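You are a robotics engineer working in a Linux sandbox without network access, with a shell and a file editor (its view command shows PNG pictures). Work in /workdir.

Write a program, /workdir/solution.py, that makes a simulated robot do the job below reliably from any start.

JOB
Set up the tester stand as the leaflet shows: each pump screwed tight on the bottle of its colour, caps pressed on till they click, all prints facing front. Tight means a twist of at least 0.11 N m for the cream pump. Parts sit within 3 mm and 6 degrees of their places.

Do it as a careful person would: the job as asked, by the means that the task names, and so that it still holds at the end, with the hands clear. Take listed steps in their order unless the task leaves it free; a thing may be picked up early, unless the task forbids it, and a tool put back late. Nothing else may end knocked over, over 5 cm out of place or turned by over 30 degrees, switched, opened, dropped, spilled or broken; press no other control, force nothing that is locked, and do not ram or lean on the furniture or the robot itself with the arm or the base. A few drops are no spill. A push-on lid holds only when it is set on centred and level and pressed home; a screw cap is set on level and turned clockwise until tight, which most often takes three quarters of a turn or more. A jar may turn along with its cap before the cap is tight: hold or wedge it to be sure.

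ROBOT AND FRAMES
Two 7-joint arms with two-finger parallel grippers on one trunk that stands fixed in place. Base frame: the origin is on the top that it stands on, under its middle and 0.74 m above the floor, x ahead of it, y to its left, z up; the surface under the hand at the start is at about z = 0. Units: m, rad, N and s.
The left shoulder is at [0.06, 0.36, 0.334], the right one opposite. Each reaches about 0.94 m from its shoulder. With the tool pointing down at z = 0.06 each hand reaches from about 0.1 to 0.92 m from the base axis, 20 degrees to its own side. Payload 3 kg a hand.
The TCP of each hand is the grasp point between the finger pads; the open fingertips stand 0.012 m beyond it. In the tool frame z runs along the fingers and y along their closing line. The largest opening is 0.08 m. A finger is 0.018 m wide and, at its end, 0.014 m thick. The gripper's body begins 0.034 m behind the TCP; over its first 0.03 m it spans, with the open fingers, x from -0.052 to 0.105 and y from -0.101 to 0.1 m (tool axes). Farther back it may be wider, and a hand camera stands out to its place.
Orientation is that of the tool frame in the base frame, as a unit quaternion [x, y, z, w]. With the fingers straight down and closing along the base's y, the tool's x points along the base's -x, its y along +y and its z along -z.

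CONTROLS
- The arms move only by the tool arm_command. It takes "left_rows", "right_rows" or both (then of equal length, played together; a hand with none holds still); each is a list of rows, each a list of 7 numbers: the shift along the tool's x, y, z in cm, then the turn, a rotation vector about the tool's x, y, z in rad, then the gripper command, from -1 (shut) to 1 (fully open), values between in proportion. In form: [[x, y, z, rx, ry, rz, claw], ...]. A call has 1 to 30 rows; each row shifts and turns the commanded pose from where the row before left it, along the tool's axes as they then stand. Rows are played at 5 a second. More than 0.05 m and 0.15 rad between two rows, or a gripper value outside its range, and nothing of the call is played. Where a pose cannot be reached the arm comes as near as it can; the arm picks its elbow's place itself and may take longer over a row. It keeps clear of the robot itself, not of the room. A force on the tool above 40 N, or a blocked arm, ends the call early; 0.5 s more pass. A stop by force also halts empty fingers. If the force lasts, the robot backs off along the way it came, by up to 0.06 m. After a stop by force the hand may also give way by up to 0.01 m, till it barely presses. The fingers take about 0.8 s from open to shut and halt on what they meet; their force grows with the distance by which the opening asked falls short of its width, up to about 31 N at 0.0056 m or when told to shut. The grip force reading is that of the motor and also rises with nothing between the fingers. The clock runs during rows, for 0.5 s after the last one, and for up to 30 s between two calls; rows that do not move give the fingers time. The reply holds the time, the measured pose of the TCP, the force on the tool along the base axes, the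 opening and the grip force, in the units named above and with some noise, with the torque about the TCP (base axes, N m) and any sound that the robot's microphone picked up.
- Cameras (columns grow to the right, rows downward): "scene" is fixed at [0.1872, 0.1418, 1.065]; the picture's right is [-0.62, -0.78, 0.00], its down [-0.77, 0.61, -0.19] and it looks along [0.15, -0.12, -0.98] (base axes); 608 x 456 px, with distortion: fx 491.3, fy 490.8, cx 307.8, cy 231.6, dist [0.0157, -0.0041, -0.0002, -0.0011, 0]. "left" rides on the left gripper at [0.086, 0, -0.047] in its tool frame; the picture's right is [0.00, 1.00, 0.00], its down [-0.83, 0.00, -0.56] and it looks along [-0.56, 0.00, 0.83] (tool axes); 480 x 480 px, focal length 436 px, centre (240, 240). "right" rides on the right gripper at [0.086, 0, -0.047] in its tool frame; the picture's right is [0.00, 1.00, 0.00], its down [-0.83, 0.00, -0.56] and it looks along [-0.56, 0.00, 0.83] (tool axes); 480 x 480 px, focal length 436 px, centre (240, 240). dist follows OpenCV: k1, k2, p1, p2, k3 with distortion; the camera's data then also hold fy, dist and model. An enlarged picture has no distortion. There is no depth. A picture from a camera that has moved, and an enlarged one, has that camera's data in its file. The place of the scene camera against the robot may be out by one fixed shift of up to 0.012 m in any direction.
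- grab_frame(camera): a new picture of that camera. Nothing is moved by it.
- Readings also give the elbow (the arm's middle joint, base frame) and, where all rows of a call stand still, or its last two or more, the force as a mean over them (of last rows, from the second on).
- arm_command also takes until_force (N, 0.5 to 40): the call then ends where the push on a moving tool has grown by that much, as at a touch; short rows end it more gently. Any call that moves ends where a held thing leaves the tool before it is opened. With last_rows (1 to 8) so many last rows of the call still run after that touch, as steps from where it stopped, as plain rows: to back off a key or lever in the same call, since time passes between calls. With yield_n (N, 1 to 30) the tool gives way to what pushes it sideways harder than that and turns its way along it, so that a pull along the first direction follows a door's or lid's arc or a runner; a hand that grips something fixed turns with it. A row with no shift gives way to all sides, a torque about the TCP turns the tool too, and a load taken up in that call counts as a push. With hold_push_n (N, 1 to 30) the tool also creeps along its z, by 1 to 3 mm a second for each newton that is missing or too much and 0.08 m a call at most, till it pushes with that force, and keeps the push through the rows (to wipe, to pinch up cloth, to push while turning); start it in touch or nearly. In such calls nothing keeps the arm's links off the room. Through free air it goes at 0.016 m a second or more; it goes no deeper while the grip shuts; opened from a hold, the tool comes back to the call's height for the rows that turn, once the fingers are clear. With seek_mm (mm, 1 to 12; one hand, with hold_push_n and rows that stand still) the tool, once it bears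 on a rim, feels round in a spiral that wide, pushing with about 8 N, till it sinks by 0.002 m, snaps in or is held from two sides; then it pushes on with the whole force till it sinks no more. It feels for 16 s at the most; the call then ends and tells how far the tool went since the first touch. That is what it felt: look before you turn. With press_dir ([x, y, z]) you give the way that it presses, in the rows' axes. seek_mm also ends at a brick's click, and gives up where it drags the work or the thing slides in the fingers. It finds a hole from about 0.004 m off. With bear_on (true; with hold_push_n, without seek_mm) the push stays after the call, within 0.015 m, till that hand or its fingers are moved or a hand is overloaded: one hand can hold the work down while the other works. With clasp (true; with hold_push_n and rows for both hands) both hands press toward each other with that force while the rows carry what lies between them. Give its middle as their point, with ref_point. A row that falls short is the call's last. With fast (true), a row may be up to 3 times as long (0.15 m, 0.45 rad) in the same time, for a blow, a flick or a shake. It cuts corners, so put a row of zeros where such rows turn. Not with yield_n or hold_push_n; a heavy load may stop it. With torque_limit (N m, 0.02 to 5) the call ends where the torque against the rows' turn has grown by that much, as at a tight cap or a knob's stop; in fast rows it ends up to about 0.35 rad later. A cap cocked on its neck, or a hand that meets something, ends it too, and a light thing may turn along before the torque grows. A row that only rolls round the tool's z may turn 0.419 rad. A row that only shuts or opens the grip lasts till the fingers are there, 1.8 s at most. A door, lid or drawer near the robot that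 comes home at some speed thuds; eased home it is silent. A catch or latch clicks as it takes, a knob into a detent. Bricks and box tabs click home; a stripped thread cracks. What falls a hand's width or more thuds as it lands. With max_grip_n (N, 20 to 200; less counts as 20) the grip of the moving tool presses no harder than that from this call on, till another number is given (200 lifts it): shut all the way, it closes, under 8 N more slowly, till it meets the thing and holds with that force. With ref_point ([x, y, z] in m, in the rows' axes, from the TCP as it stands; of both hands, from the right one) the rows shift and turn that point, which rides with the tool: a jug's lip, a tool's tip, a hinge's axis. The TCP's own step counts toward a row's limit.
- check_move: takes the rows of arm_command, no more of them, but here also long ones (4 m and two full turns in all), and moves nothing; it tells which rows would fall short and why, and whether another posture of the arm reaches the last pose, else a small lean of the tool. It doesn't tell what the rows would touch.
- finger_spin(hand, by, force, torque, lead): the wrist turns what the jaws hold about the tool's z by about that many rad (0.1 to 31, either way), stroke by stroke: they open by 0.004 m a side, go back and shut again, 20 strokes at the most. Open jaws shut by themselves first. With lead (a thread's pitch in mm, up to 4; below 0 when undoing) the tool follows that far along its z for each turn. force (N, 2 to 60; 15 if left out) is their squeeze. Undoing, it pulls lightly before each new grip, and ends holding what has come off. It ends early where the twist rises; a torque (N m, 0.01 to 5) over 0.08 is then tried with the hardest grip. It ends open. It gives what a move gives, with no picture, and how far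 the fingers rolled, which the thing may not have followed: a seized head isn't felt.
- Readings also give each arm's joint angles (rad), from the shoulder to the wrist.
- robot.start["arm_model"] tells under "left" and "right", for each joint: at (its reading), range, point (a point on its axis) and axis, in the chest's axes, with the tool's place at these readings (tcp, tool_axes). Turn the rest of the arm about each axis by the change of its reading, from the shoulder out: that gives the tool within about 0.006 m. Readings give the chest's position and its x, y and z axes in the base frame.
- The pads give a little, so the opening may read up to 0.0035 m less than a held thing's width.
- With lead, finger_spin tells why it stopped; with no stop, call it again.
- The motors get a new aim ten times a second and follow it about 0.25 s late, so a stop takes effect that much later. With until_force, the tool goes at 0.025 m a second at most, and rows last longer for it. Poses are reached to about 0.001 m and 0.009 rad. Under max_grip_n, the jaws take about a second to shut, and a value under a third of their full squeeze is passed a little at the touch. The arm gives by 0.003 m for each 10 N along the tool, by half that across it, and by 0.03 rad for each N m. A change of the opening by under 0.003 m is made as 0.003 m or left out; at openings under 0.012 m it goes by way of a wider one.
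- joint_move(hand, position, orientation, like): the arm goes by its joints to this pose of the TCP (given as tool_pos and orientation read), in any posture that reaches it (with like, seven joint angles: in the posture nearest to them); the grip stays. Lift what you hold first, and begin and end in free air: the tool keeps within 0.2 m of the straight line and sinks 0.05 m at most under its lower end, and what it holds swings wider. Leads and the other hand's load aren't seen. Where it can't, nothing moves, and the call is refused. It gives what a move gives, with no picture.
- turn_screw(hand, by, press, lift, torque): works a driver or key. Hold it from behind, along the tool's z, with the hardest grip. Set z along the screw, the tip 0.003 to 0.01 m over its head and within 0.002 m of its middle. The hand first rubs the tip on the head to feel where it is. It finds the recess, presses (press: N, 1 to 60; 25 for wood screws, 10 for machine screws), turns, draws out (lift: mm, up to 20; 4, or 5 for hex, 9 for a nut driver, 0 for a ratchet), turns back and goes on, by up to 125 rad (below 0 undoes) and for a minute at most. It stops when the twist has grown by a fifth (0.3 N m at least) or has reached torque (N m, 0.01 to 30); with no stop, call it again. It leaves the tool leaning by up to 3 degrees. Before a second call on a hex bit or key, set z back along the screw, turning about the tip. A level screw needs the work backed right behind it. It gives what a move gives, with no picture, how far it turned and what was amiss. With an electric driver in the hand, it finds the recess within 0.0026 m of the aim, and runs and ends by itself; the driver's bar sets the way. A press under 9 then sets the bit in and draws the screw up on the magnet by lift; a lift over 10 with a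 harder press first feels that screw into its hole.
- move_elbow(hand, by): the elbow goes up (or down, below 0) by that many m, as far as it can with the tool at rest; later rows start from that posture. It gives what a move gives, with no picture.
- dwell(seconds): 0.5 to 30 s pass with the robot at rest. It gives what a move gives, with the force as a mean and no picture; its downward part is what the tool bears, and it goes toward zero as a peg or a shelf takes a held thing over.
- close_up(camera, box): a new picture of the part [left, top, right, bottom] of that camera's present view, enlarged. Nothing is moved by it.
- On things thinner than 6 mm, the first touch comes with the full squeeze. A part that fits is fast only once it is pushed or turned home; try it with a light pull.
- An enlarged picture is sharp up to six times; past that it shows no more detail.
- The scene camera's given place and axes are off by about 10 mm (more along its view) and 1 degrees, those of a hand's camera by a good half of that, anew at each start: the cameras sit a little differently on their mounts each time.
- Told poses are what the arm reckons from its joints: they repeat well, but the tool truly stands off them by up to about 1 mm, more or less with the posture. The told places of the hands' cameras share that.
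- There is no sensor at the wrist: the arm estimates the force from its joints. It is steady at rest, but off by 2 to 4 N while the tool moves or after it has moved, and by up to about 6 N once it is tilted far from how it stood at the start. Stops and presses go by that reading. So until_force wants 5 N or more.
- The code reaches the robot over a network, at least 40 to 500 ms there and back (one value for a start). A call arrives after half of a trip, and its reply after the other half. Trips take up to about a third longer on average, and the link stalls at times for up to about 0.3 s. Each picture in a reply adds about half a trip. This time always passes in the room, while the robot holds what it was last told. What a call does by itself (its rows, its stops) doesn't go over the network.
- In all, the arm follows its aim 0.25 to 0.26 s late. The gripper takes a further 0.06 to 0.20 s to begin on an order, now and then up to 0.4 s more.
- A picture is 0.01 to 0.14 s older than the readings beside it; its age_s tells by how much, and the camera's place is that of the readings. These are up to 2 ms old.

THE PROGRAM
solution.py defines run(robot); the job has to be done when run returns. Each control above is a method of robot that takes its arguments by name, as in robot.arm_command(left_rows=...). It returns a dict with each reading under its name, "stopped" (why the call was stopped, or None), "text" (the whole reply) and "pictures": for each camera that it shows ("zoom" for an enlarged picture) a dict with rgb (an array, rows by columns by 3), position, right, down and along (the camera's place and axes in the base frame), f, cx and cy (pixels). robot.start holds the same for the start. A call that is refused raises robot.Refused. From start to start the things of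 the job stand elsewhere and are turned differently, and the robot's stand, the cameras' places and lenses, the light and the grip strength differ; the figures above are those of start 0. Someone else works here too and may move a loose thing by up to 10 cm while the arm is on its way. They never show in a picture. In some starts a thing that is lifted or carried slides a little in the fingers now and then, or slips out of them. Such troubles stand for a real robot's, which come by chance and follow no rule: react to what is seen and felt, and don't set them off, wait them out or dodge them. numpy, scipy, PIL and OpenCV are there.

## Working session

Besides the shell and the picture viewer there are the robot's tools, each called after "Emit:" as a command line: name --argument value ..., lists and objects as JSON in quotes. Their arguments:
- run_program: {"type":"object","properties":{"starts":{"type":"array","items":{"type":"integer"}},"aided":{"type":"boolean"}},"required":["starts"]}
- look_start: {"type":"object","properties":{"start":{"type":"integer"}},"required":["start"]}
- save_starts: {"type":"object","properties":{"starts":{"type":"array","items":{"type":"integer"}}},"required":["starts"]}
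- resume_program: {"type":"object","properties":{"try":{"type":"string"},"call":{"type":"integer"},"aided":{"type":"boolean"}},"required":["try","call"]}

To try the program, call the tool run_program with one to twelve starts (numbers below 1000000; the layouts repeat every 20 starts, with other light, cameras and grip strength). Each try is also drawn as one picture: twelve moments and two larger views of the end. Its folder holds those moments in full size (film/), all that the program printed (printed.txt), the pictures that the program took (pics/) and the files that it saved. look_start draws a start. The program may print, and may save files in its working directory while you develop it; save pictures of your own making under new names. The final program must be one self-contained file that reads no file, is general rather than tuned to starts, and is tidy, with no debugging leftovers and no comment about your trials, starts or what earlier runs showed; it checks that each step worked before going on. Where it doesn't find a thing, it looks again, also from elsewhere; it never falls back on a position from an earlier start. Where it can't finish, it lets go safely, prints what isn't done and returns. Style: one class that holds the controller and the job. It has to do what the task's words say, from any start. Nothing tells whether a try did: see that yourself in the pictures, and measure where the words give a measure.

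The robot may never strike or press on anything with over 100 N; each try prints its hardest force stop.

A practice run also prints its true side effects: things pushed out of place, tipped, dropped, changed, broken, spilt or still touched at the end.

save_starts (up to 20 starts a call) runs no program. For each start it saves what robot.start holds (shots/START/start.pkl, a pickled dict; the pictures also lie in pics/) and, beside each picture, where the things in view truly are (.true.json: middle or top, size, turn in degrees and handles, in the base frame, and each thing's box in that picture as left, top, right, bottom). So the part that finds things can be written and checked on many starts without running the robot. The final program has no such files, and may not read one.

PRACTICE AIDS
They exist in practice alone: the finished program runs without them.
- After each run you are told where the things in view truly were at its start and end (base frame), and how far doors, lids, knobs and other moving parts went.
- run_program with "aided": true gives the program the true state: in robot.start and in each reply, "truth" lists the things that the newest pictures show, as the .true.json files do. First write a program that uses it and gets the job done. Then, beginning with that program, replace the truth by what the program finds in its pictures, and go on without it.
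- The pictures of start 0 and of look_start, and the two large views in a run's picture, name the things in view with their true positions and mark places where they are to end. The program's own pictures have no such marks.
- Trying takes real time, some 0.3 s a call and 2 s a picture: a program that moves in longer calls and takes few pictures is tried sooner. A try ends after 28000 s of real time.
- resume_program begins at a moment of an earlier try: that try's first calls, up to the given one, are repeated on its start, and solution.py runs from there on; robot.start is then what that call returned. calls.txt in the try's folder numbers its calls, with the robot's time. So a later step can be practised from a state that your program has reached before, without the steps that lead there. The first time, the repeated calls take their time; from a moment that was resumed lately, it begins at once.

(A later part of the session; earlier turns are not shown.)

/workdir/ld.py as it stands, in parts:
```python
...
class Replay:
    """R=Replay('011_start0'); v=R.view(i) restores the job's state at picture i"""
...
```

Emit:
run_program --starts '[1013,1010,1016,1001,1015,1018,1017,1007]' --aided true

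```text
start 1013: the program ran to its end; ended at 1097 s after 549 calls; force stops 0; side effects: none; picture: runs/024_start1013/film.png
truly, at the start (base frame, m): hand cream bottle middle [0.165, -0.14, 0.048], turned 11.0 degrees; hand cream bottle middle [0.076, 0.063, 0.048], turned 164.0 degrees; hand cream bottle middle [0.219, -0.085, 0.048], turned 146.0 degrees; poster card middle [0.211, 0.081, 0.098], turned -46.0 degrees; price block middle [0.34, -0.31, 0.013], turned 110.0 degrees; cream pump middle [0.658, -0.375, 0.064], turned -69.0 degrees; dust cap middle [0.456, -0.459, 0.015], turned -24.0 degrees; cream pump middle [0.619, -0.272, 0.064], turned -69.0 degrees; dust cap middle [0.497, -0.406, 0.015], turned -67.0 degrees; cream pump middle [0.638, -0.324, 0.064], turned -69.0 degrees; dust cap middle [0.567, -0.438, 0.015], turned -30.0 degrees; leaflet middle [0.638, 0.047, 0.273], turned -46.0 degrees; card rest middle [0.211, 0.081, 0.016], turned -46.0 degrees; pump rack middle [0.638, -0.324, 0.037], turned -69.0 degrees
truly, at the end (base frame, m): hand cream bottle middle [0.336, -0.109, 0.06], turned -44.0 degrees; hand cream bottle middle [0.397, -0.169, 0.06], turned -45.0 degrees; hand cream bottle middle [0.456, -0.23, 0.06], turned -44.0 degrees; poster card middle [0.438, -0.127, 0.102], turned -45.0 degrees; price block middle [0.357, -0.208, 0.025], turned -45.0 degrees; cream pump middle [0.336, -0.109, 0.084], turned -177.0 degrees; dust cap middle [0.397, -0.169, 0.126], turned -74.0 degrees; cream pump middle [0.397, -0.169, 0.084], turned 143.0 degrees; dust cap middle [0.336, -0.109, 0.126], turned -24.0 degrees; cream pump middle [0.456, -0.23, 0.084], turned 173.0 degrees; dust cap middle [0.456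, -0.23, 0.126], turned -30.0 degrees
[389 831s] STOP arm_command stopped in row 3 (right hand): the held thing left the tool; the commanded pose is now the measured one
Setback: the cap 2 slipped out of the fingers.
[549 1097s] LEFT []
[549 1097s] real 1350s cpu 107s pictures 111

start 1010: the program ran to its end; ended at 1216 s after 593 calls; force stops 0; side effects: none; picture: runs/024_start1010/film.png
truly, at the start (base frame, m): hand cream bottle middle [0.281, 0.424, 0.048], turned -59.0 degrees; hand cream bottle middle [0.207, 0.507, 0.048], turned 95.0 degrees; hand cream bottle middle [0.314, 0.357, 0.048], turned -84.0 degrees; poster card middle [0.436, 0.374, 0.098], turned -123.0 degrees; price block middle [0.475, 0.159, 0.013], turned -89.0 degrees; cream pump middle [0.553, -0.186, 0.064], turned -55.0 degrees; dust cap middle [0.275, -0.089, 0.015], turned -97.0 degrees; cream pump middle [0.49, -0.096, 0.064], turned -55.0 degrees; dust cap middle [0.22, -0.21, 0.015], turned -48.0 degrees; cream pump middle [0.522, -0.141, 0.064], turned -55.0 degrees; dust cap middle [0.3, -0.235, 0.015], turned -118.0 degrees; leaflet middle [0.681, 0.102, 0.273], turned -90.0 degrees; pump rack middle [0.522, -0.141, 0.037], turned -55.0 degrees; card rest middle [0.436, 0.374, 0.016], turned -123.0 degrees
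truly, at the end (base frame, m): hand cream bottle middle [0.36, 0.185, 0.06], turned -90.0 degrees; hand cream bottle middle [0.36, 0.1, 0.06], turned -89.0 degrees; hand cream bottle middle [0.36, 0.015, 0.06], turned -89.0 degrees; poster card middle [0.42, 0.1, 0.102], turned -90.0 degrees; price block middle [0.306, 0.099, 0.025], turned -90.0 degrees; cream pump middle [0.36, 0.185, 0.084], turned -106.0 degrees; dust cap middle [0.36, 0.015, 0.126], turned -40.0 degrees; cream pump middle [0.36, 0.1, 0.084], turned 171.0 degrees; dust cap middle [0.36, 0.1, 0.126], turned -28.0 degrees; cream pump middle [0.36, 0.015, 0.084], turned 162.0 degrees; dust cap middle [0.36, 0.185, 0.126], turned -76.0 degrees
[59 121s]    set_down block [ 0.3793 -0.3502  0.    ] [0. 0. 1.]
Setback: the fingers met something on their way to the green pump.
[589 1216s] LEFT []
[589 1216s] real 1562s cpu 186s pictures 118

start 1016: the program ran to its end; ended at 1006 s after 526 calls; force stops 0; side effects: none; picture: runs/024_start1016/film.png
truly, at the start (base frame, m): hand cream bottle middle [0.335, 0.219, 0.048], turned -81.0 degrees; hand cream bottle middle [0.289, 0.092, 0.048], turned -20.0 degrees; poster card middle [0.498, 0.175, 0.098], turned -60.0 degrees; price block middle [0.102, 0.116, 0.013], turned -67.0 degrees; cream pump middle [0.481, -0.38, 0.064], turned -121.0 degrees; dust cap middle [0.2, -0.317, 0.015], turned -67.0 degrees; cream pump middle [0.538, -0.285, 0.064], turned -121.0 degrees; dust cap middle [0.392, -0.427, 0.015], turned -89.0 degrees; cream pump middle [0.509, -0.332, 0.064], turned -121.0 degrees; dust cap middle [0.365, -0.493, 0.015], turned 84.0 degrees; leaflet middle [0.683, -0.062, 0.273], turned -90.0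 degrees; pump rack middle [0.509, -0.332, 0.037], turned -121.0 degrees; card rest middle [0.498, 0.175, 0.016], turned -60.0 degrees
truly, at the end (base frame, m): hand cream bottle middle [0.36, -0.015, 0.06], turned -89.0 degrees; hand cream bottle middle [0.36, -0.1, 0.06], turned -90.0 degrees; hand cream bottle middle [0.36, -0.185, 0.06], turned -90.0 degrees; poster card middle [0.42, -0.101, 0.102], turned -90.0 degrees; price block middle [0.305, -0.1, 0.025], turned -90.0 degrees; cream pump middle [0.36, -0.015, 0.084], turned 101.0 degrees; dust cap middle [0.36, -0.015, 0.126], turned -124.0 degrees; cream pump middle [0.36, -0.1, 0.084], turned -153.0 degrees; dust cap middle [0.36, -0.185, 0.126], turned -49.0 degrees; cream pump middle [0.36, -0.185, 0.084], turned -152.0 degrees; dust cap middle [0.36, -0.1, 0.126], turned 148.0 degrees
Setback: the cap 2 is no longer where it was seen.
[526 1006s] LEFT []
[526 1006s] real 1292s cpu 122s pictures 107

start 1001: the program ran to its end; ended at 1714 s after 771 calls; force stops 0; side effects: none; picture: runs/024_start1001/film.png
truly, at the start (base frame, m): hand cream bottle middle [0.248, 0.05, 0.048], turned -46.0 degrees; hand cream bottle middle [0.22, 0.168, 0.048], turned -124.0 degrees; hand cream bottle middle [0.32, 0.057, 0.048], turned -74.0 degrees; poster card middle [0.478, 0.057, 0.098], turned -122.0 degrees; price block middle [0.3, -0.382, 0.013], turned 6.0 degrees; cream pump middle [0.552, -0.479, 0.064], turned -71.0 degrees; dust cap middle [0.366, -0.499, 0.015], turned -60.0 degrees; cream pump middle [0.516, -0.375, 0.064], turned -71.0 degrees; dust cap middle [0.339, -0.556, 0.015], turned -98.0 degrees; cream pump middle [0.534, -0.427, 0.064], turned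 -71.0 degrees; dust cap middle [0.267, -0.619, 0.015], turned 138.0 degrees; leaflet middle [0.684, -0.2, 0.273], turned -90.0 degrees; card rest middle [0.478, 0.057, 0.016], turned -122.0 degrees; pump rack middle [0.534, -0.427, 0.037], turned -71.0 degrees
truly, at the end (base frame, m): hand cream bottle middle [0.207, -0.205, 0.016], turned -79.0 degrees; poster card middle [0.478, 0.057, 0.098], turned -122.0 degrees; dust cap middle [0.142, -0.217, 0.016], turned 101.0 degrees; cream pump middle [0.183, -0.209, 0.016], turned -79.0 degrees; dust cap middle [0.267, -0.619, 0.015], turned 138.0 degrees
[58 129s] STOP arm_command stopped in row 4 (right hand): the held thing left the tool; the commanded pose is now the measured one
Setback: the block slipped out of the fingers.
[76 194s]    set_down block [0.3788 0.2497 0.    ] [ 0. -0.  1.]
[416 941s] STOP arm_command stopped in row 5 (right hand): the held thing left the tool; the commanded pose is now the measured one
Setback: the cap 1 slipped out of the fingers.
Setback: the cap 2 does not sit in its place.
Setback: the fingers met something on their way to the cap 2.
Setback: the fingers met something on their way to the cap 2.
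Setback: the fingers met something on their way to the cap 2.
Setback: the fingers met something on their way to the cap 2.
Setback: the fingers met something on their way to the cap 2.
Setback: the fingers met something on their way to the cap 2.
Setback: the fingers met something on their way to the cap 2.
[771 1714s] LEFT ['a cap on the pink pump', "the pink pump's cap pressed home", 'a cap on the orange pump', "the orange pump's cap pressed home", 'the price block in its slot', 'the card in its slot']
[771 1714s] real 1925s cpu 280s pictures 164

start 1015: the program ran to its end; ended at 1364 s after 572 calls; force stops 0; side effects: none; picture: runs/024_start1015/film.png
truly, at the start (base frame, m): hand cream bottle middle [0.288, 0.102, 0.048], turned -28.0 degrees; hand cream bottle middle [0.309, 0.178, 0.048], turned -136.0 degrees; hand cream bottle middle [0.33, 0.042, 0.048], turned 5.0 degrees; poster card middle [0.491, 0.105, 0.098], turned -53.0 degrees; price block middle [0.256, -0.054, 0.013], turned -91.0 degrees; cream pump middle [0.368, -0.543, 0.064], turned -118.0 degrees; dust cap middle [0.277, -0.415, 0.015], turned -77.0 degrees; cream pump middle [0.42, -0.446, 0.064], turned -118.0 degrees; dust cap middle [0.284, -0.47, 0.015], turned -71.0 degrees; cream pump middle [0.394, -0.495, 0.064], turned -118.0 degrees; dust cap middle [0.27, -0.565, 0.015], turned -101.0 degrees; leaflet middle [0.68, -0.197, 0.273], turned -89.0 degrees; pump rack middle [0.394, -0.495, 0.037], turned -118.0 degrees; card rest middle [0.491, 0.105, 0.016], turned -53.0 degrees
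truly, at the end (base frame, m): hand cream bottle middle [0.36, -0.2, 0.06], turned -89.0 degrees; hand cream bottle middle [0.36, -0.285, 0.06], turned -89.0 degrees; poster card middle [0.42, -0.2, 0.102], turned -90.0 degrees; price block middle [0.306, -0.199, 0.025], turned -90.0 degrees; cream pump middle [0.36, -0.2, 0.084], turned 108.0 degrees; dust cap middle [0.36, -0.2, 0.126], turned 100.0 degrees; cream pump middle [0.36, -0.285, 0.084], turned 19.0 degrees; dust cap middle [0.36, -0.285, 0.126], turned -54.0 degrees
[557 1364s] LEFT []
[557 1364s] real 1675s cpu 138s pictures 101

start 1018: the program ran to its end; ended at 1139 s after 601 calls; force stops 0; side effects: none; picture: runs/024_start1018/film.png
truly, at the start (base frame, m): hand cream bottle middle [0.196, 0.038, 0.048], turned -87.0 degrees; hand cream bottle middle [0.33, 0.129, 0.048], turned 173.0 degrees; hand cream bottle middle [0.272, 0.014, 0.048], turned -39.0 degrees; poster card middle [0.456, 0.061, 0.098], turned -57.0 degrees; price block middle [0.245, -0.137, 0.013], turned 105.0 degrees; cream pump middle [0.53, -0.515, 0.064], turned -69.0 degrees; dust cap middle [0.336, -0.419, 0.015], turned -101.0 degrees; cream pump middle [0.491, -0.413, 0.064], turned -69.0 degrees; dust cap middle [0.338, -0.552, 0.015], turned -76.0 degrees; cream pump middle [0.51, -0.464, 0.064], turned -69.0 degrees; dust cap middle [0.238, -0.578, 0.015], turned -82.0 degrees; leaflet middle [0.684, -0.2, 0.273], turned -90.0 degrees; card rest middle [0.456, 0.061, 0.016], turned -57.0 degrees; pump rack middle [0.51, -0.464, 0.037], turned -69.0 degrees
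truly, at the end (base frame, m): hand cream bottle middle [0.36, -0.115, 0.06], turned -90.0 degrees; hand cream bottle middle [0.36, -0.199, 0.06], turned -90.0 degrees; hand cream bottle middle [0.36, -0.285, 0.06], turned -89.0 degrees; poster card middle [0.42, -0.2, 0.102], turned -90.0 degrees; price block middle [0.306, -0.199, 0.025], turned -90.0 degrees; cream pump middle [0.36, -0.115, 0.084], turned 168.0 degrees; dust cap middle [0.36, -0.115, 0.126], turned -36.0 degrees; cream pump middle [0.36, -0.199, 0.084], turned 141.0 degrees; dust cap middle [0.36, -0.285, 0.126], turned -52.0 degrees; cream pump middle [0.36, -0.285, 0.084], turned -55.0 degrees; dust cap middle [0.36, -0.199, 0.126], turned -125.0 degrees
[57 115s] STOP arm_command stopped in row 6 (left hand): the held thing left the tool; the commanded pose is now the measured one
Setback: the block slipped out of the fingers.
[79 152s]    set_down block [0.3703 0.3093 0.06  ] [ 1. -0. -0.]
[109 214s]    set_down block [ 0.4295  0.3002 -0.    ] [-0.  0.  1.]
[599 1139s] LEFT []
[599 1139s] real 1500s cpu 167s pictures 119

start 1017: the program ran to its end; ended at 1102 s after 547 calls; force stops 0; side effects: none; picture: runs/024_start1017/film.png
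truly, at the start (base frame, m): hand cream bottle middle [0.414, 0.201, 0.048], turned -28.0 degrees; hand cream bottle middle [0.407, 0.34, 0.048], turned -79.0 degrees; hand cream bottle middle [0.347, 0.095, 0.048], turned 21.0 degrees; poster card middle [0.521, 0.092, 0.098], turned -96.0 degrees; price block middle [0.162, 0.134, 0.013], turned -170.0 degrees; cream pump middle [0.387, -0.402, 0.064], turned -123.0 degrees; dust cap middle [0.198, -0.227, 0.015], turned -124.0 degrees; cream pump middle [0.447, -0.309, 0.064], turned -123.0 degrees; dust cap middle [0.28, -0.371, 0.015], turned -115.0 degrees; cream pump middle [0.417, -0.356, 0.064], turned -123.0 degrees; dust cap middle [0.305, -0.511, 0.015], turned -121.0 degrees; leaflet middle [0.687, -0.059, 0.273], turned -90.0 degrees; card rest middle [0.521, 0.092, 0.016], turned -96.0 degrees; pump rack middle [0.417, -0.356, 0.037], turned -123.0 degrees
truly, at the end (base frame, m): hand cream bottle middle [0.36, -0.015, 0.06], turned -89.0 degrees; hand cream bottle middle [0.36, -0.1, 0.06], turned -89.0 degrees; hand cream bottle middle [0.36, -0.185, 0.06], turned -90.0 degrees; poster card middle [0.42, -0.099, 0.102], turned -90.0 degrees; price block middle [0.306, -0.1, 0.025], turned -90.0 degrees; cream pump middle [0.36, -0.015, 0.084], turned -174.0 degrees; dust cap middle [0.36, -0.015, 0.126], turned -152.0 degrees; cream pump middle [0.36, -0.1, 0.084], turned 70.0 degrees; dust cap middle [0.36, -0.1, 0.126], turned 163.0 degrees; cream pump middle [0.36, -0.185, 0.084], turned 65.0 degrees; dust cap middle [0.36, -0.185, 0.126], turned -52.0 degrees
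[547 1102s] LEFT []
[547 1102s] real 1408s cpu 152s pictures 100

start 1007: the program ran to its end; ended at 1140 s after 580 calls; force stops 0; side effects: none; picture: runs/024_start1007/film.png
truly, at the start (base frame, m): hand cream bottle middle [0.234, 0.086, 0.048], turned -50.0 degrees; hand cream bottle middle [0.141, 0.121, 0.048], turned -76.0 degrees; hand cream bottle middle [0.137, -0.121, 0.048], turned 0.0 degrees; poster card middle [0.325, 0.156, 0.098], turned -52.0 degrees; price block middle [0.456, -0.03, 0.013], turned -21.0 degrees; cream pump middle [0.676, -0.393, 0.064], turned -72.0 degrees; dust cap middle [0.424, -0.374, 0.015], turned -84.0 degrees; cream pump middle [0.643, -0.288, 0.064], turned -72.0 degrees; dust cap middle [0.432, -0.462, 0.015], turned -6.0 degrees; cream pump middle [0.659, -0.34, 0.064], turned -72.0 degrees; dust cap middle [0.571, -0.536, 0.015], turned -25.0 degrees; leaflet middle [0.604, 0.073, 0.273], turned -45.0 degrees; pump rack middle [0.659, -0.34, 0.037], turned -72.0 degrees
truly, at the end (base frame, m): hand cream bottle middle [0.335, -0.109, 0.06], turned -45.0 degrees; hand cream bottle middle [0.396, -0.169, 0.06], turned -45.0 degrees; hand cream bottle middle [0.456, -0.23, 0.06], turned -45.0 degrees; poster card middle [0.438, -0.127, 0.102], turned -45.0 degrees; price block middle [0.358, -0.207, 0.025], turned -45.0 degrees; cream pump middle [0.335, -0.109, 0.084], turned 157.0 degrees; dust cap middle [0.335, -0.109, 0.126], turned -45.0 degrees; cream pump middle [0.396, -0.169, 0.084], turned 130.0 degrees; dust cap middle [0.456, -0.23, 0.126], turned -2.0 degrees; cream pump middle [0.456, -0.23, 0.084], turned 79.0 degrees; dust cap middle [0.396, -0.169, 0.126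], turned 24.0 degrees
[58 121s]    set_down block [ 0.3402 -0.5796 -0.    ] [-0. -0.  1.]
[501 994s] STOP arm_command stopped in row 7 (right hand): the held thing left the tool; the commanded pose is now the measured one
[501 994s] heard thud
Setback: the block slipped out of the fingers.
[577 1140s] LEFT []
[577 1140s] real 1425s cpu 127s pictures 117
```

```bash
cd /workdir; sort -n o1.txt o2.txt | cut -c1-170
```

```text
0 OK   cap 3 [1. 0. 0.] [ 0.27 -0.3 ] st [ 0.4  -0.09] gap 60 [] 2 2s
1 FAIL pink pump [ 1.   0.  -0.3] [ 0.5 -0.3] st [0.1  0.14] gap 4 [] None 2s
2 OK   cap 3 [0. 0. 1.] [ 0.21 -0.16] st [ 0.36 -0.15] gap 60 [] 2 7s
3 OK   cap 3 [-0. -0. -1.] [ 0.23 -0.08] st [ 0.28 -0.13] gap 60 ['l[-0.90.-0.3]c2+2'] 9 100s
4 FAIL cap 2 [-1. -0. -0.] [ 0.54 -0.1 ] st [0.05 0.15] gap 54 [] None 3s
5 OK   cap 1 [-0. -0. -1.] [ 0.35 -0.31] st [ 0.21 -0.01] gap 21 ['l[0.0.-1.]c3+2', 'r[-0.90.-0.3]c3+2'] 2 480s
6 FAIL pink pump [ 1.   0.  -0.3] [ 0.34 -0.18] st [ 0.28 -0.02] gap 8 [] None 2s
7 OK   block [-0. -1. -0.] [ 0.25 -0.25] st [-0.05 -0.16] gap 36 ['l[1.0.-0.]c3+2', 'r[0.0.1.]c5+3'] 2 35s
8 OK   cap 2 [0. 0. 1.] [ 0.42 -0.49] st [ 0.24 -0.21] gap 60 [] 2 6s
9 FAIL pink pump [1. 0. 0.] [0.18 0.13] st [-0.26  0.07] gap 22 [] None 4s
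10 OK   cap 2 [-1. -0. -0.] [ 0.19 -0.18] st [ 0.28 -0.17] gap 60 ['l[-1.0.0.]c3+3'] 2 6s
11 OK   pink bottle [0. 0. 1.] [0.34 0.65] st [-0.45 -0.02] gap 10 [] 2 1s
12 OK   cap 1 [0. 0. 1.] [ 0.31 -0.27] st [ 0.17 -0.05] gap 12 [] 2 4s
13 OK   cap 3 [-0. -0. -1.] [ 0.55 -0.53] st [ 0.36 -0.14] gap 60 ['r[-0.90.-0.3]c2+2'] 4 133s
14 OK   pink bottle [-1. -0. -0.] [0.11 0.01] st [-0.01 -0.25] gap 27 ['l[0.0.1.]c4+2'] 1 10s
15 OK   block [1. 0. 0.] [ 0.22 -0.07] st [-0.13 -0.14] gap 43 ['l[0.0.1.]c1+2'] 4 24s
16 FAIL orange pump [1. 0. 0.] [ 0.44 -0.32] st [0.22 0.08] gap 13 [] None 2s
17 OK   cap 2 [-1. -0. -0.] [ 0.27 -0.44] st [ 0.34 -0.09] gap 60 ['r[-1.0.0.]c6+3'] 3 7s
18 OK   cap 3 [0. 0. 1.] [ 0.42 -0.38] st [0.18 0.06] gap 11 [] 3 12s
19 FAIL orange pump [1. 0. 0.] [ 0.52 -0.01] st [0.01 0.16] gap 30 [] None 2s
20 OK   cap 3 [-0. -0. -1.] [ 0.32 -0.28] st [ 0.38 -0.04] gap 60 ['r[-0.90.-0.3]c2+4'] 3 265s
21 OK   green pump [ 1.   0.  -0.3] [0.22 0.03] st [-0.23 -0.14] gap 60 [] 6 4s
22 OK   cap 2 [-0. -0. -1.] [ 0.09 -0.07] st [ 0.27 -0.27] gap 60 ['r[-0.90.-0.3]c3+2'] 3 116s
23 FAIL green bottle [-0. -1. -0.] [0.39 0.53] st [-0.33  0.03] gap 33 [] None 3s
24 FAIL green pump [1. 0. 0.] [ 0.7  -0.19] st [0.23 0.2 ] gap 7 [] None 2s
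25 FAIL orange pump [ 1.   0.  -0.3] [ 0.17 -0.3 ] st [ 0.2  -0.19] gap 50 [] None 3s
26 OK   cap 3 [-0. -0. -1.] [ 0.28 -0.14] st [ 0.24 -0.08] gap 60 ['r[-0.90.-0.3]c2+4'] 4 111s
27 OK   green bottle [-1. -0. -0.] [0.23 0.03] st [-0.25  0.03] gap 51 ['r[-1.0.0.]c2+1'] 0 7s
28 FAIL cap 1 [1. 0. 0.] [ 0.31 -0.01] st [-0.17  0.05] gap 12 [] None 4s
29 FAIL block [-0. -0. -1.] [ 0.48 -0.06] st [0.08 0.14] gap 20 [] None 3s
30 OK   pink bottle [0. 0. 1.] [0.16 0.5 ] st [-0.4 -0.2] gap 60 [] 2 3s
31 OK   orange pump [ 1.   0.  -0.3] [0.35 0.01] st [ 0.19 -0.01] gap 23 [] 2 1s
32 OK   cap 3 [1. 0. 0.] [ 0.16 -0.29] st [ 0.19 -0.2 ] gap 60 ['l[1.0.0.]c8+4'] 3 11s
33 FAIL cap 3 [0. 0. 1.] [ 0.62 -0.21] st [0.18 0.13] gap 9 [] None 80s
34 OK   green bottle [0. 0. 1.] [0.39 0.31] st [-0.31  0.03] gap 60 [] 1 1s
35 OK   pink bottle [0. 1. 0.] [0.35 0.17] st [-0.37 -0.01] gap 29 [] 3 0s
36 OK   green pump [1. 0. 0.] [0.26 0.15] st [-0.25 -0.1 ] gap 60 [] 3 2s
37 FAIL pink bottle [-1. -0. -0.] [ 0.49 -0.13] st [0.03 0.13] gap 9 [] None 3s
38 OK   orange bottle [-0. -1. -0.] [ 0.27 -0.  ] st [-0.2  -0.09] gap 43 [] 3 1s
39 OK   block [-1. -0. -0.] [0.12 0.13] st [-0.13 -0.24] gap 60 ['r[-1.0.0.]c5+2', 'r[0.0.1.]c1+2'] 1 23s
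40 FAIL orange pump [ 1.   0.  -0.3] [ 0.57 -0.1 ] st [0.2  0.21] gap 30 [] None 2s
41 OK   cap 1 [1. 0. 0.] [ 0.38 -0.53] st [0.33 0.02] gap 39 [] 2 1s
42 OK   green bottle [1. 0. 0.] [0.29 0.53] st [-0.33 -0.07] gap 60 [] 0 2s
43 OK   orange pump [ 1.   0.  -0.3] [0.25 0.02] st [ 0.18 -0.11] gap 12 [] 2 1s
44 OK   cap 1 [-1. -0. -0.] [ 0.62 -0.38] st [0.31 0.01] gap 18 ['r[-1.0.0.]c6+2'] 5 6s
45 OK   block [1. 0. 0.] [ 0.22 -0.07] st [-0.03 -0.14] gap 47 ['r[0.0.1.]c1+4'] 1 34s
46 OK   orange pump [ 1.   0.  -0.3] [ 0.33 -0.27] st [ 0.37 -0.03] gap 26 ['l[1.0.-0.3]c5+2'] 6 8s
47 OK   green bottle [1. 0. 0.] [ 0.21 -0.11] st [-0.17 -0.09] gap 32 [] 10 2s
48 OK   pink bottle [0. 0. 1.] [0.11 0.19] st [-0.45  0.05] gap 60 [] 3 3s
49 OK   green bottle [0. 0. 1.] [0.07 0.03] st [-0.27 -0.08] gap 60 [] 5 4s
50 OK   cap 2 [1. 0. 0.] [0.21 0.04] st [ 0.06 -0.15] gap 39 [] 3 2s
51 OK   green pump [ 1.   0.  -0.3] [0.36 0.01] st [0.19 0.  ] gap 20 [] 3 2s
52 OK   block [-1. -0. -0.] [ 0.14 -0.03] st [-0.07 -0.22] gap 60 ['r[0.0.1.]c1+2'] 1 26s
53 FAIL cap 2 [1. 0. 0.] [ 0.51 -0.14] st [0.06 0.1 ] gap 20 [] None 5s
54 OK   green pump [1. 0. 0.] [0.45 0.25] st [-0.25  0.09] gap 33 ['r[1.0.0.]c3+2'] 5 36s
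55 OK   block [0. 0. 1.] [0.18 0.  ] st [-0.2  -0.18] gap 60 [] 1 4s
56 FAIL green pump [1. 0. 0.] [ 0.53 -0.15] st [0.05 0.17] gap 45 [] None 5s
57 OK   green bottle [1. 0. 0.] [0.38 0.18] st [-0.28  0.02] gap 25 ['r[1.0.0.]c1+1'] 2 3s
58 FAIL orange pump [1. 0. 0.] [ 0.4  -0.44] st [0.24 0.04] gap 26 [] None 4s
59 OK   cap 2 [1. 0. 0.] [ 0.31 -0.24] st [ 0.24 -0.05] gap 35 ['l[1.0.0.]c3+3'] 4 13s
60 OK   pink bottle [0. 0. 1.] [0.49 0.41] st [-0.31  0.13] gap 11 [] 2 1s
61 FAIL pink pump [ 1.   0.  -0.3] [ 0.43 -0.39] st [0.19 0.07] gap 16 [] None 2s
62 OK   pink pump [1. 0. 0.] [0.17 0.11] st [ 0.09 -0.19] gap 27 [] 3 4s
63 FAIL pink pump [1. 0. 0.] [0.54 0.13] st [0.07 0.18] gap 60 [] None 4s
64 FAIL orange pump [1. 0. 0.] [ 0.43 -0.33] st [ 0.14 -0.09] gap 5 [] None 3s
65 OK   pink bottle [0. 0. 1.] [ 0.47 -0.24] st [0.14 0.11] gap 11 [] 1 0s
66 OK   block [1. 0. 0.] [0.25 0.01] st [ 0.09 -0.11] gap 8 ['r[0.0.1.]c3+3'] 1 36s
67 OK   cap 2 [0. 0. 1.] [ 0.43 -0.48] st [ 0.24 -0.2 ] gap 60 [] 2 9s
68 FAIL pink pump [ 1.   0.  -0.3] [ 0.66 -0.14] st [0.17 0.2 ] gap 25 [] None 2s
69 FAIL green bottle [0. 1. 0.] [ 0.52 -0.17] st [0.19 0.08] gap 15 [] None 4s
70 OK   cap 1 [-0. -0. -1.] [ 0.31 -0.13] st [ 0.23 -0.05] gap 60 ['l[-0.90.-0.3]c2+2'] 6 90s
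71 OK   block [-1. -0. -0.] [0.37 0.44] st [-0.24  0.01] gap 30 ['l[-1.0.0.]c3+1', 'r[0.0.1.]c2+2'] 1 35s
72 OK   block [1. 0. 0.] [ 0.23 -0.15] st [ 0.05 -0.13] gap 32 ['l[1.0.0.]c1+3', 'r[0.0.1.]c3+3'] 1 42s
73 OK   cap 3 [-0. -0. -1.] [ 0.55 -0.42] st [ 0.29 -0.07] gap 60 ['r[-0.90.-0.3]c2+2'] 4 119s
74 OK   pink bottle [0. 1. 0.] [ 0.53 -0.02] st [0.02 0.17] gap 24 ['l[0.1.0.]c5+2', 'l[0.0.1.]c2+2'] 1 17s
75 OK   cap 1 [-0. -0. -1.] [ 0.3  -0.39] st [ 0.19 -0.06] gap 40 ['r[-0.90.-0.3]c9+1'] 4 186s
76 OK   orange pump [1. 0. 0.] [ 0.39 -0.32] st [0.22 0.03] gap 13 ['l[1.0.0.]c5+3'] 4 7s
77 FAIL green bottle [-1. -0. -0.] [ 0.58 -0.11] st [0.01 0.22] gap 60 [] None 5s
78 FAIL cap 2 [-1. -0. -0.] [ 0.38 -0.4 ] st [0.2  0.02] gap 28 [] None 4s
79 OK   pink bottle [1. 0. 0.] [0.35 0.39] st [-0.39 -0.01] gap 12 ['l[1.0.0.]c3+1'] 0 9s
80 OK   block [-1. -0. -0.] [0.13 0.13] st [-0.03 -0.23] gap 60 ['r[-1.0.0.]c2+1', 'r[0.0.1.]c5+2'] 1 28s
81 OK   green bottle [-0. -1. -0.] [0.22 0.12] st [-0.32 -0.14] gap 60 [] 3 2s
82 OK   cap 2 [1. 0. 0.] [ 0.15 -0.  ] st [ 0.2  -0.21] gap 48 [] 3 2s
83 OK   cap 2 [-0. -0. -1.] [ 0.34 -0.06] st [ 0.26 -0.02] gap 60 ['r[-0.90.-0.3]c3+3'] 3 122s
84 FAIL cap 1 [1. 0. 0.] [ 0.57 -0.29] st [0.21 0.04] gap 34 [] None 3s
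86 OK   block [0. 0. 1.] [0.18 0.16] st [-0.06 -0.18] gap 60 [] 1 2s
88 FAIL orange pump [1. 0. 0.] [ 0.53 -0.07] st [0.02 0.17] gap 45 [] None 2s
90 OK   cap 1 [1. 0. 0.] [0.32 0.32] st [-0.22 -0.04] gap 26 ['r[1.0.0.]c4+3'] 3 8s
92 OK   pink pump [1. 0. 0.] [ 0.32 -0.29] st [ 0.19 -0.04] gap 12 ['l[1.0.0.]c4+3'] 5 30s
94 OK   green bottle [-1. -0. -0.] [0.36 0.29] st [-0.29  0.  ] gap 60 [] 4 0s
96 OK   cap 3 [-1. -0. -0.] [ 0.27 -0.36] st [ 0.26 -0.09] gap 60 [] 3 2s
98 OK   green pump [1. 0. 0.] [0.32 0.09] st [-0.29 -0.04] gap 60 [] 4 2s
100 OK   cap 2 [-1. -0. -0.] [ 0.28 -0.14] st [ 0.24 -0.08] gap 60 [] 3 2s
102 OK   pink pump [1. 0. 0.] [0.51 0.17] st [0.03 0.15] gap 30 ['l[1.0.0.]c3+3'] 4 12s
104 OK   cap 2 [-1. -0. -0.] [ 0.51 -0.5 ] st [ 0.31 -0.16] gap 60 [] 2 1s
106 OK   orange pump [ 1.   0.  -0.3] [ 0.51 -0.3 ] st [0.4  0.15] gap 12 ['r[1.0.-0.3]c2+3'] 6 9s
108 FAIL green bottle [1. 0. 0.] [ 0.09 -0.06] st [-0.29 -0.14] gap 60 [] None 3s
110 OK   orange pump [ 1.   0.  -0.3] [ 0.49 -0.  ] st [0.1  0.13] gap 16 ['r[1.0.-0.3]c4+2'] 3 6s
112 OK   pink bottle [0. 0. 1.] [0.4  0.45] st [-0.55  0.04] gap 60 [] 1 1s
114 OK   pink bottle [-1. -0. -0.] [0.19 0.13] st [-0.13 -0.17] gap 60 ['r[-1.0.0.]c1+1', 'r[0.0.1.]c1+3'] 1 9s
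116 OK   orange bottle [1. 0. 0.] [0.3  0.16] st [-0.26 -0.06] gap 57 [] 1 0s
118 OK   green pump [ 1.   0.  -0.3] [ 0.37 -0.4 ] st [0.2  0.01] gap 15 ['r[1.0.-0.3]c5+2'] 2 12s
120 OK   green pump [ 1.   0.  -0.3] [0.29 0.41] st [-0.31 -0.07] gap 60 [] 5 4s
122 OK   cap 3 [-1. -0. -0.] [0.23 0.03] st [ 0.17 -0.13] gap 16 [] 2 5s
124 OK   cap 3 [0. 0. 1.] [ 0.73 -0.46] st [0.45 0.03] gap 60 [] 1 19s
126 FAIL green pump [1. 0. 0.] [ 0.37 -0.36] st [0.46 0.01] gap 26 [] None 3s
128 OK   cap 2 [-1. -0. -0.] [ 0.4  -0.43] st [ 0.19 -0.18] gap 52 [] 2 1s
130 OK   cap 2 [0. 0. 1.] [ 0.18 -0.2 ] st [ 0.3  -0.18] gap 60 [] 2 11s
132 OK   cap 3 [1. 0. 0.] [ 0.26 -0.4 ] st [ 0.3 -0.1] gap 60 [] 3 2s
134 OK   cap 2 [0. 0. 1.] [ 0.36 -0.23] st [0.23 0.  ] gap 52 [] 2 7s
136 OK   block [0. 0. 1.] [0.17 0.19] st [-0.29 -0.19] gap 60 [] 1 8s
138 OK   cap 1 [-1. -0. -0.] [ 0.28 -0.44] st [ 0.24 -0.08] gap 60 [] 3 4s
140 OK   cap 1 [-1. -0. -0.] [0.27 0.4 ] st [-0.3  -0.09] gap 60 ['l[-1.0.0.]c5+4'] 4 16s
142 OK   green bottle [0. 0. 1.] [0.24 0.58] st [-0.38 -0.12] gap 60 [] 2 3s
144 FAIL green pump [ 1.   0.  -0.3] [0.32 0.05] st [-0.2  0.1] gap 3 [] None 4s
146 OK   cap 3 [-1. -0. -0.] [ 0.19 -0.29] st [ 0.39 -0.17] gap 60 [] 3 5s
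148 FAIL green bottle [0. 1. 0.] [ 0.58 -0.03] st [0.03 0.23] gap 60 [] None 4s
150 FAIL orange pump [ 1.   0.  -0.3] [ 0.57 -0.1 ] st [0.2  0.21] gap 6 [] None 2s
152 OK   cap 1 [1. 0. 0.] [ 0.28 -0.3 ] st [ 0.2  -0.08] gap 35 ['l[1.0.0.]c3+3'] 3 39s
154 OK   green pump [ 1.   0.  -0.3] [0.42 0.23] st [-0.23  0.06] gap 60 ['r[1.0.-0.3]c2+2'] 5 25s
156 OK   block [-0. -1. -0.] [0.16 0.06] st [-0.16 -0.2 ] gap 60 ['l[1.0.-0.]c2+3', 'r[1.0.0.]c1+1', 'r[0.0.1.]c4+2'] 1 83s
158 FAIL pink pump [1. 0. 0.] [ 0.41 -0.37] st [0.17 0.05] gap 20 [] None 2s
160 OK   green bottle [0. 0. 1.] [0.41 0.28] st [-0.18  0.05] gap 17 [] 1 1s
162 FAIL orange pump [ 1.   0.  -0.3] [ 0.5  -0.12] st [0.32 0.14] gap 7 [] None 3s
164 FAIL orange pump [ 1.   0.  -0.3] [ 0.43 -0.06] st [-0.06  0.1 ] gap 14 [] None 2s
166 OK   block [-1. -0. -0.] [0.23 0.13] st [-0.03 -0.13] gap 48 ['r[0.0.1.]c2+2'] 1 38s
168 FAIL green pump [ 1.   0.  -0.3] [ 0.09 -0.21] st [-0.19 -0.25] gap 60 [] None 4s
170 OK   cap 2 [-0. -0. -1.] [0.21 0.14] st [-0.04 -0.15] gap 60 ['l[-0.90.-0.3]c3+2'] 7 146s
172 FAIL green pump [1. 0. 0.] [ 0.52 -0.15] st [0.05 0.16] gap 29 [] None 2s
174 OK   green pump [1. 0. 0.] [ 0.43 -0.2 ] st [0.2  0.07] gap 15 ['r[1.0.0.]c3+3'] 5 15s
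176 OK   orange bottle [1. 0. 0.] [0.28 0.13] st [-0.23 -0.08] gap 60 ['r[1.0.0.]c1+2'] 0 13s
178 FAIL orange pump [ 1.   0.  -0.3] [ 0.49 -0.32] st [0.12 0.13] gap 11 [] None 3s
180 OK   orange bottle [0. 0. 1.] [0.35 0.44] st [-0.34 -0.01] gap 60 [] 1 3s
```

```bash
cd /workdir; sed -n '/cap 1 slipped/,$p' runs/024_start1001/notes.txt | head -24 | cut -c1-210; python - <<'E'
from ld import *
R=Replay('024_start1001'); last=None
for i,e in enumerate(R.log):
    if e['n']>=410 and e['n']<520: print(i,e['n'],e['by'],[(t['name'][-6:],t['centre'],t['tilt']) for t in e['truth'] if (t['name']=='dust cap' and t['centre'][1]>-0.6) or (t['name']=='hand cream bottle' and t['tilt']>2)])
E
```

```text
[416 942s p82] SETBACK the cap 1 slipped out of the fingers
[422 954s p84]    locate cap 1 ('up [ 0. -0.  1.] merit 0.73', 'err [-1.  -0.2 -0.5] tilt 0.0/0')
[422 954s p84]    take cap 1 right up [ 0. -0.  1.] grasp [ 0.  0. 20.] [ 0.  0. -1.] cost 1.9 top 0.135 votes [ 0. -2.]
[435 982s p87]    load 86 cap 1  [ 0.6 -0.1  0. ] [0. 0. 0.] err [ 0.2  0.3 -0.4] tilt 0.0/0 base [0.4 0.6]
[437 984s p88]    load 87 cap 1  [0.6 0.2 0. ] [0. 0. 0.] err [-0.1 -0.1 -0. ] tilt 0.0/0 base [0.5 0.9]
[447 998s p90] done a cap on the green pump right err [-0.5 -1.3  0.3] tilt 0.0/0 
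[458 1011s p90] heard snap
[459 1014s p90] done the green pump's cap pressed home right err [-0.5 -1.3 -1.5] tilt 0.0/0 
[459 1014s p90]    take cap 2 right up [0. 0. 1.] grasp [ 0.  0. 20.] [ 0.  0. -1.] cost 3.1 top 0.135 votes [  0.  -14.1]
[475 1055s p93]    load 92 cap 2  [ 0.5 -0.2  0. ] [0. 0. 0.] err [ 0.1 -0.   0.1] tilt 0.1/0 base [0.1 0.5]
[477 1058s p94]    load 93 cap 2  [ 0.2  0.1 -0. ] [ 0. -0. -0.] err [ 0.3 -0.5  0.3] tilt 0.4/0 base [0.2 1. ]
[481 1062s p94] heard snap
[487 1071s p96] SETBACK the cap 2 does not sit in its place
[491 1079s p98]    locate cap 2 False
[494 1084s p99]    locate cap 2 ('up [0. 0. 1.] merit 0.56', 'err [-3.7 -2.8 -1.5] tilt 0.0/90')
[496 1091s p100]    take cap 2 left up [0. 0. 1.] grasp [ 0.  0. 22.] [ 0.26  0.   -0.97] cost 1.9 top 0.135 votes [ 0.  -1.6]
[510 1129s p102] SETBACK the fingers met something on their way to the cap 2
[518 1143s p104]    locate cap 2 ('up [ 1. -0. -0.] merit 0.77', 'err [-1.4 -1.  -2.5] tilt 90.0/90')
[518 1143s p104]    locate cap 3 False
[520 1146s p105]    locate cap 3 False
[537 1177s p112]    locate cap 3 ('up [0. 0. 1.] merit 0.73', 'err [-0.4 -1.  -0.5] tilt 0.0/0')
[546 1195s p115]    take cap 2 left up [-1. -0.  0.] grasp [-4.  0. 17.] [ 0.71  0.   -0.71] cost 2.9 top 0.135 votes [ 0.  -1.5]
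[554 1209s p117] SETBACK the fingers met something on their way to the cap 2
[564 1235s p119]    locate cap 2 ('up [ 0.99 -0.12 -0.03] merit 0.79', 'err [ 0.1 -0.6  0.2] tilt 91.9/90')
82 420 look_at<search [('st cap', [0.366, -0.499, 0.015], 0), ('st cap', [0.34, -0.557, 0.015], 0)]
83 422 look_at<search [('st cap', [0.366, -0.499, 0.015], 0), ('st cap', [0.34, -0.557, 0.015], 0)]
84 425 take<take [('st cap', [0.366, -0.499, 0.015], 0), ('st cap', [0.34, -0.557, 0.015], 0)]
85 427 take<take [('st cap', [0.366, -0.499, 0.015], 0), ('st cap', [0.34, -0.557, 0.015], 0)]
86 435 measure_load<measure_load [('st cap', [0.366, -0.499, 0.015], 0), ('st cap', [0.359, -0.115, 0.206], 0)]
87 437 measure_load<measure_load [('st cap', [0.366, -0.499, 0.015], 0), ('st cap', [0.36, -0.115, 0.155], 0)]
88 445 let_go<install [('st cap', [0.366, -0.499, 0.015], 0), ('st cap', [0.36, -0.114, 0.127], 0)]
89 447 let_go<install [('st cap', [0.366, -0.499, 0.015], 0), ('st cap', [0.36, -0.114, 0.127], 0)]
90 464 take<take [('st cap', [0.366, -0.499, 0.015], 0), ('st cap', [0.36, -0.114, 0.126], 0)]
91 466 take<take [('st cap', [0.366, -0.499, 0.015], 0), ('st cap', [0.36, -0.114, 0.126], 0)]
92 475 measure_load<measure_load [('st cap', [0.36, -0.2, 0.205], 0), ('st cap', [0.36, -0.114, 0.126], 0)]
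93 477 measure_load<measure_load [('st cap', [0.36, -0.2, 0.156], 0), ('st cap', [0.36, -0.114, 0.126], 0)]
94 485 let_go<install [('bottle', [0.205, -0.207, 0.017], 91), ('st cap', [0.139, -0.22, 0.015], 91), ('st cap', [0.36, -0.114, 0.126], 0)]
95 487 let_go<install [('bottle', [0.204, -0.207, 0.016], 90), ('st cap', [0.139, -0.22, 0.016], 90), ('st cap', [0.36, -0.114, 0.126], 0)]
96 489 look_at<search [('bottle', [0.204, -0.207, 0.016], 90), ('st cap', [0.139, -0.22, 0.016], 90), ('st cap', [0.36, -0.114, 0.126], 0)]
97 491 look_at<search [('bottle', [0.204, -0.207, 0.016], 90), ('st cap', [0.139, -0.22, 0.016], 90), ('st cap', [0.36, -0.114, 0.126], 0)]
98 494 look_at<search [('bottle', [0.204, -0.207, 0.016], 90), ('st cap', [0.139, -0.22, 0.016], 90), ('st cap', [0.36, -0.114, 0.126], 0)]
99 496 look_at<inspect [('bottle', [0.204, -0.207, 0.016], 90), ('st cap', [0.139, -0.22, 0.016], 90), ('st cap', [0.36, -0.114, 0.126], 0)]
100 504 take<take [('bottle', [0.204, -0.207, 0.016], 90), ('st cap', [0.139, -0.22, 0.016], 90), ('st cap', [0.36, -0.114, 0.126], 0)]
101 506 take<take [('bottle', [0.204, -0.207, 0.016], 90), ('st cap', [0.139, -0.22, 0.016], 90), ('st cap', [0.36, -0.114, 0.126], 0)]
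102 515 look_at<search [('bottle', [0.207, -0.204, 0.016], 90), ('st cap', [0.141, -0.216, 0.016], 90), ('st cap', [0.36, -0.114, 0.126], 0)]
103 518 look_at<search [('bottle', [0.207, -0.204, 0.016], 90), ('st cap', [0.141, -0.216, 0.016], 90), ('st cap', [0.36, -0.114, 0.126], 0)]
```

```bash
cd /workdir; wc -l src/*; grep -n "^4[78][0-9]\b" runs/024_start1001/moves.txt | head -40; ls runs/024_start1001
```

```text
   275 src/10_head.py
   447 src/20_robot.py
   577 src/30_vision.py
   371 src/40_job.py
   229 src/50_steps.py
     5 src/90_run.py
  1904 total
378:470 1043s p92 r arm_c glide<lift<take<take<fetch<install<attempt<at [0.3656, -0.4989, 0.1551] F [-0.6, 0.1, 0.6] w 0.0263  
379:471 1047s p92 r joint swing<travel<take_turn<hover<set_in<install<a [0.2593, -0.3701, 0.0554] F [2.2, 1.3, -0.3] w 0.0263  
380:472 1051s p92 r joint swing<travel<take_turn<hover<set_in<install<a [0.3388, -0.5565, 0.1543] F [-0.1, 0.6, 0.9] w 0.0263  
381:473 1054s p92 r joint swing<travel<take_turn<hover<set_in<install<a [0.3594, -0.2, 0.2111] F [-0.7, -0.5, -1.0] w 0.0263  
382:474 1055s p92 r arm_c glide<hover<set_in<install<attempt<attempt<wo [0.3604, -0.2008, 0.2109] F [-0.4, -0.7, -0.7] w 0.0263  
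383:476 1058s p93 r arm_c glide<hover<set_in<install<attempt<attempt<wo [0.3602, -0.201, 0.1621] F [0.8, -1.4, 2.2] w 0.0263  
384:478 1059s p94 r arm_c glide<settle<hover<set_in<install<attempt<att [0.3606, -0.1995, 0.1611] F [0.6, -0.7, 1.6] w 0.0263  
385:479 1060s p94 r arm_c glide<settle<hover<set_in<install<attempt<att [0.3589, -0.1998, 0.1609] F [1.2, -0.7, 1.6] w 0.0263  
386:480 1062s p94 r arm_c glide<settle<hover<set_in<install<attempt<att [0.3605, -0.1997, 0.1618] F [0.9, -1.3, 1.4] w 0.0263  
387:481 1066s p94 r arm_c glide<set_in<install<attempt<attempt<work<run [0.3601, -0.2, 0.132] F [-1.3, -0.2, -0.4] w 0.0263 stopped in row 17 (right hand): the force on the tool changed by as much as was asked; the snap
388:482 1067s p94 r arm_c set_fingers<let_go<install<attempt<attempt<wo [0.36, -0.2002, 0.1327] F [-1.6, 0.2, 0.1] w 0.0432  
389:483 1068s p94 r arm_c let_go<install<attempt<attempt<work<run<<modu [0.36, -0.2002, 0.1327] F [-1.6, 0.2, 0.1] w 0.0432  
390:484 1070s p94 r arm_c glide<let_go<install<attempt<attempt<work<run [0.3599, -0.2, 0.1733] F [0.1, 2.1, 0.2] w 0.0432  
391:486 1071s p95 r arm_c glide<let_go<install<attempt<attempt<work<run [0.36, -0.2, 0.2133] F [-1.7, 0.4, 0.7] w 0.0432  
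392:488 1074s p96 r joint swing<travel<take_turn<look_at<search<inspect [0.3455, -0.2284, 0.2945] F [2.0, -0.5, 0.4] w 0.0432  
calls.txt
film
film.png
log.pkl
moves.txt
notes.txt
pics
printed.txt
solution.py
```

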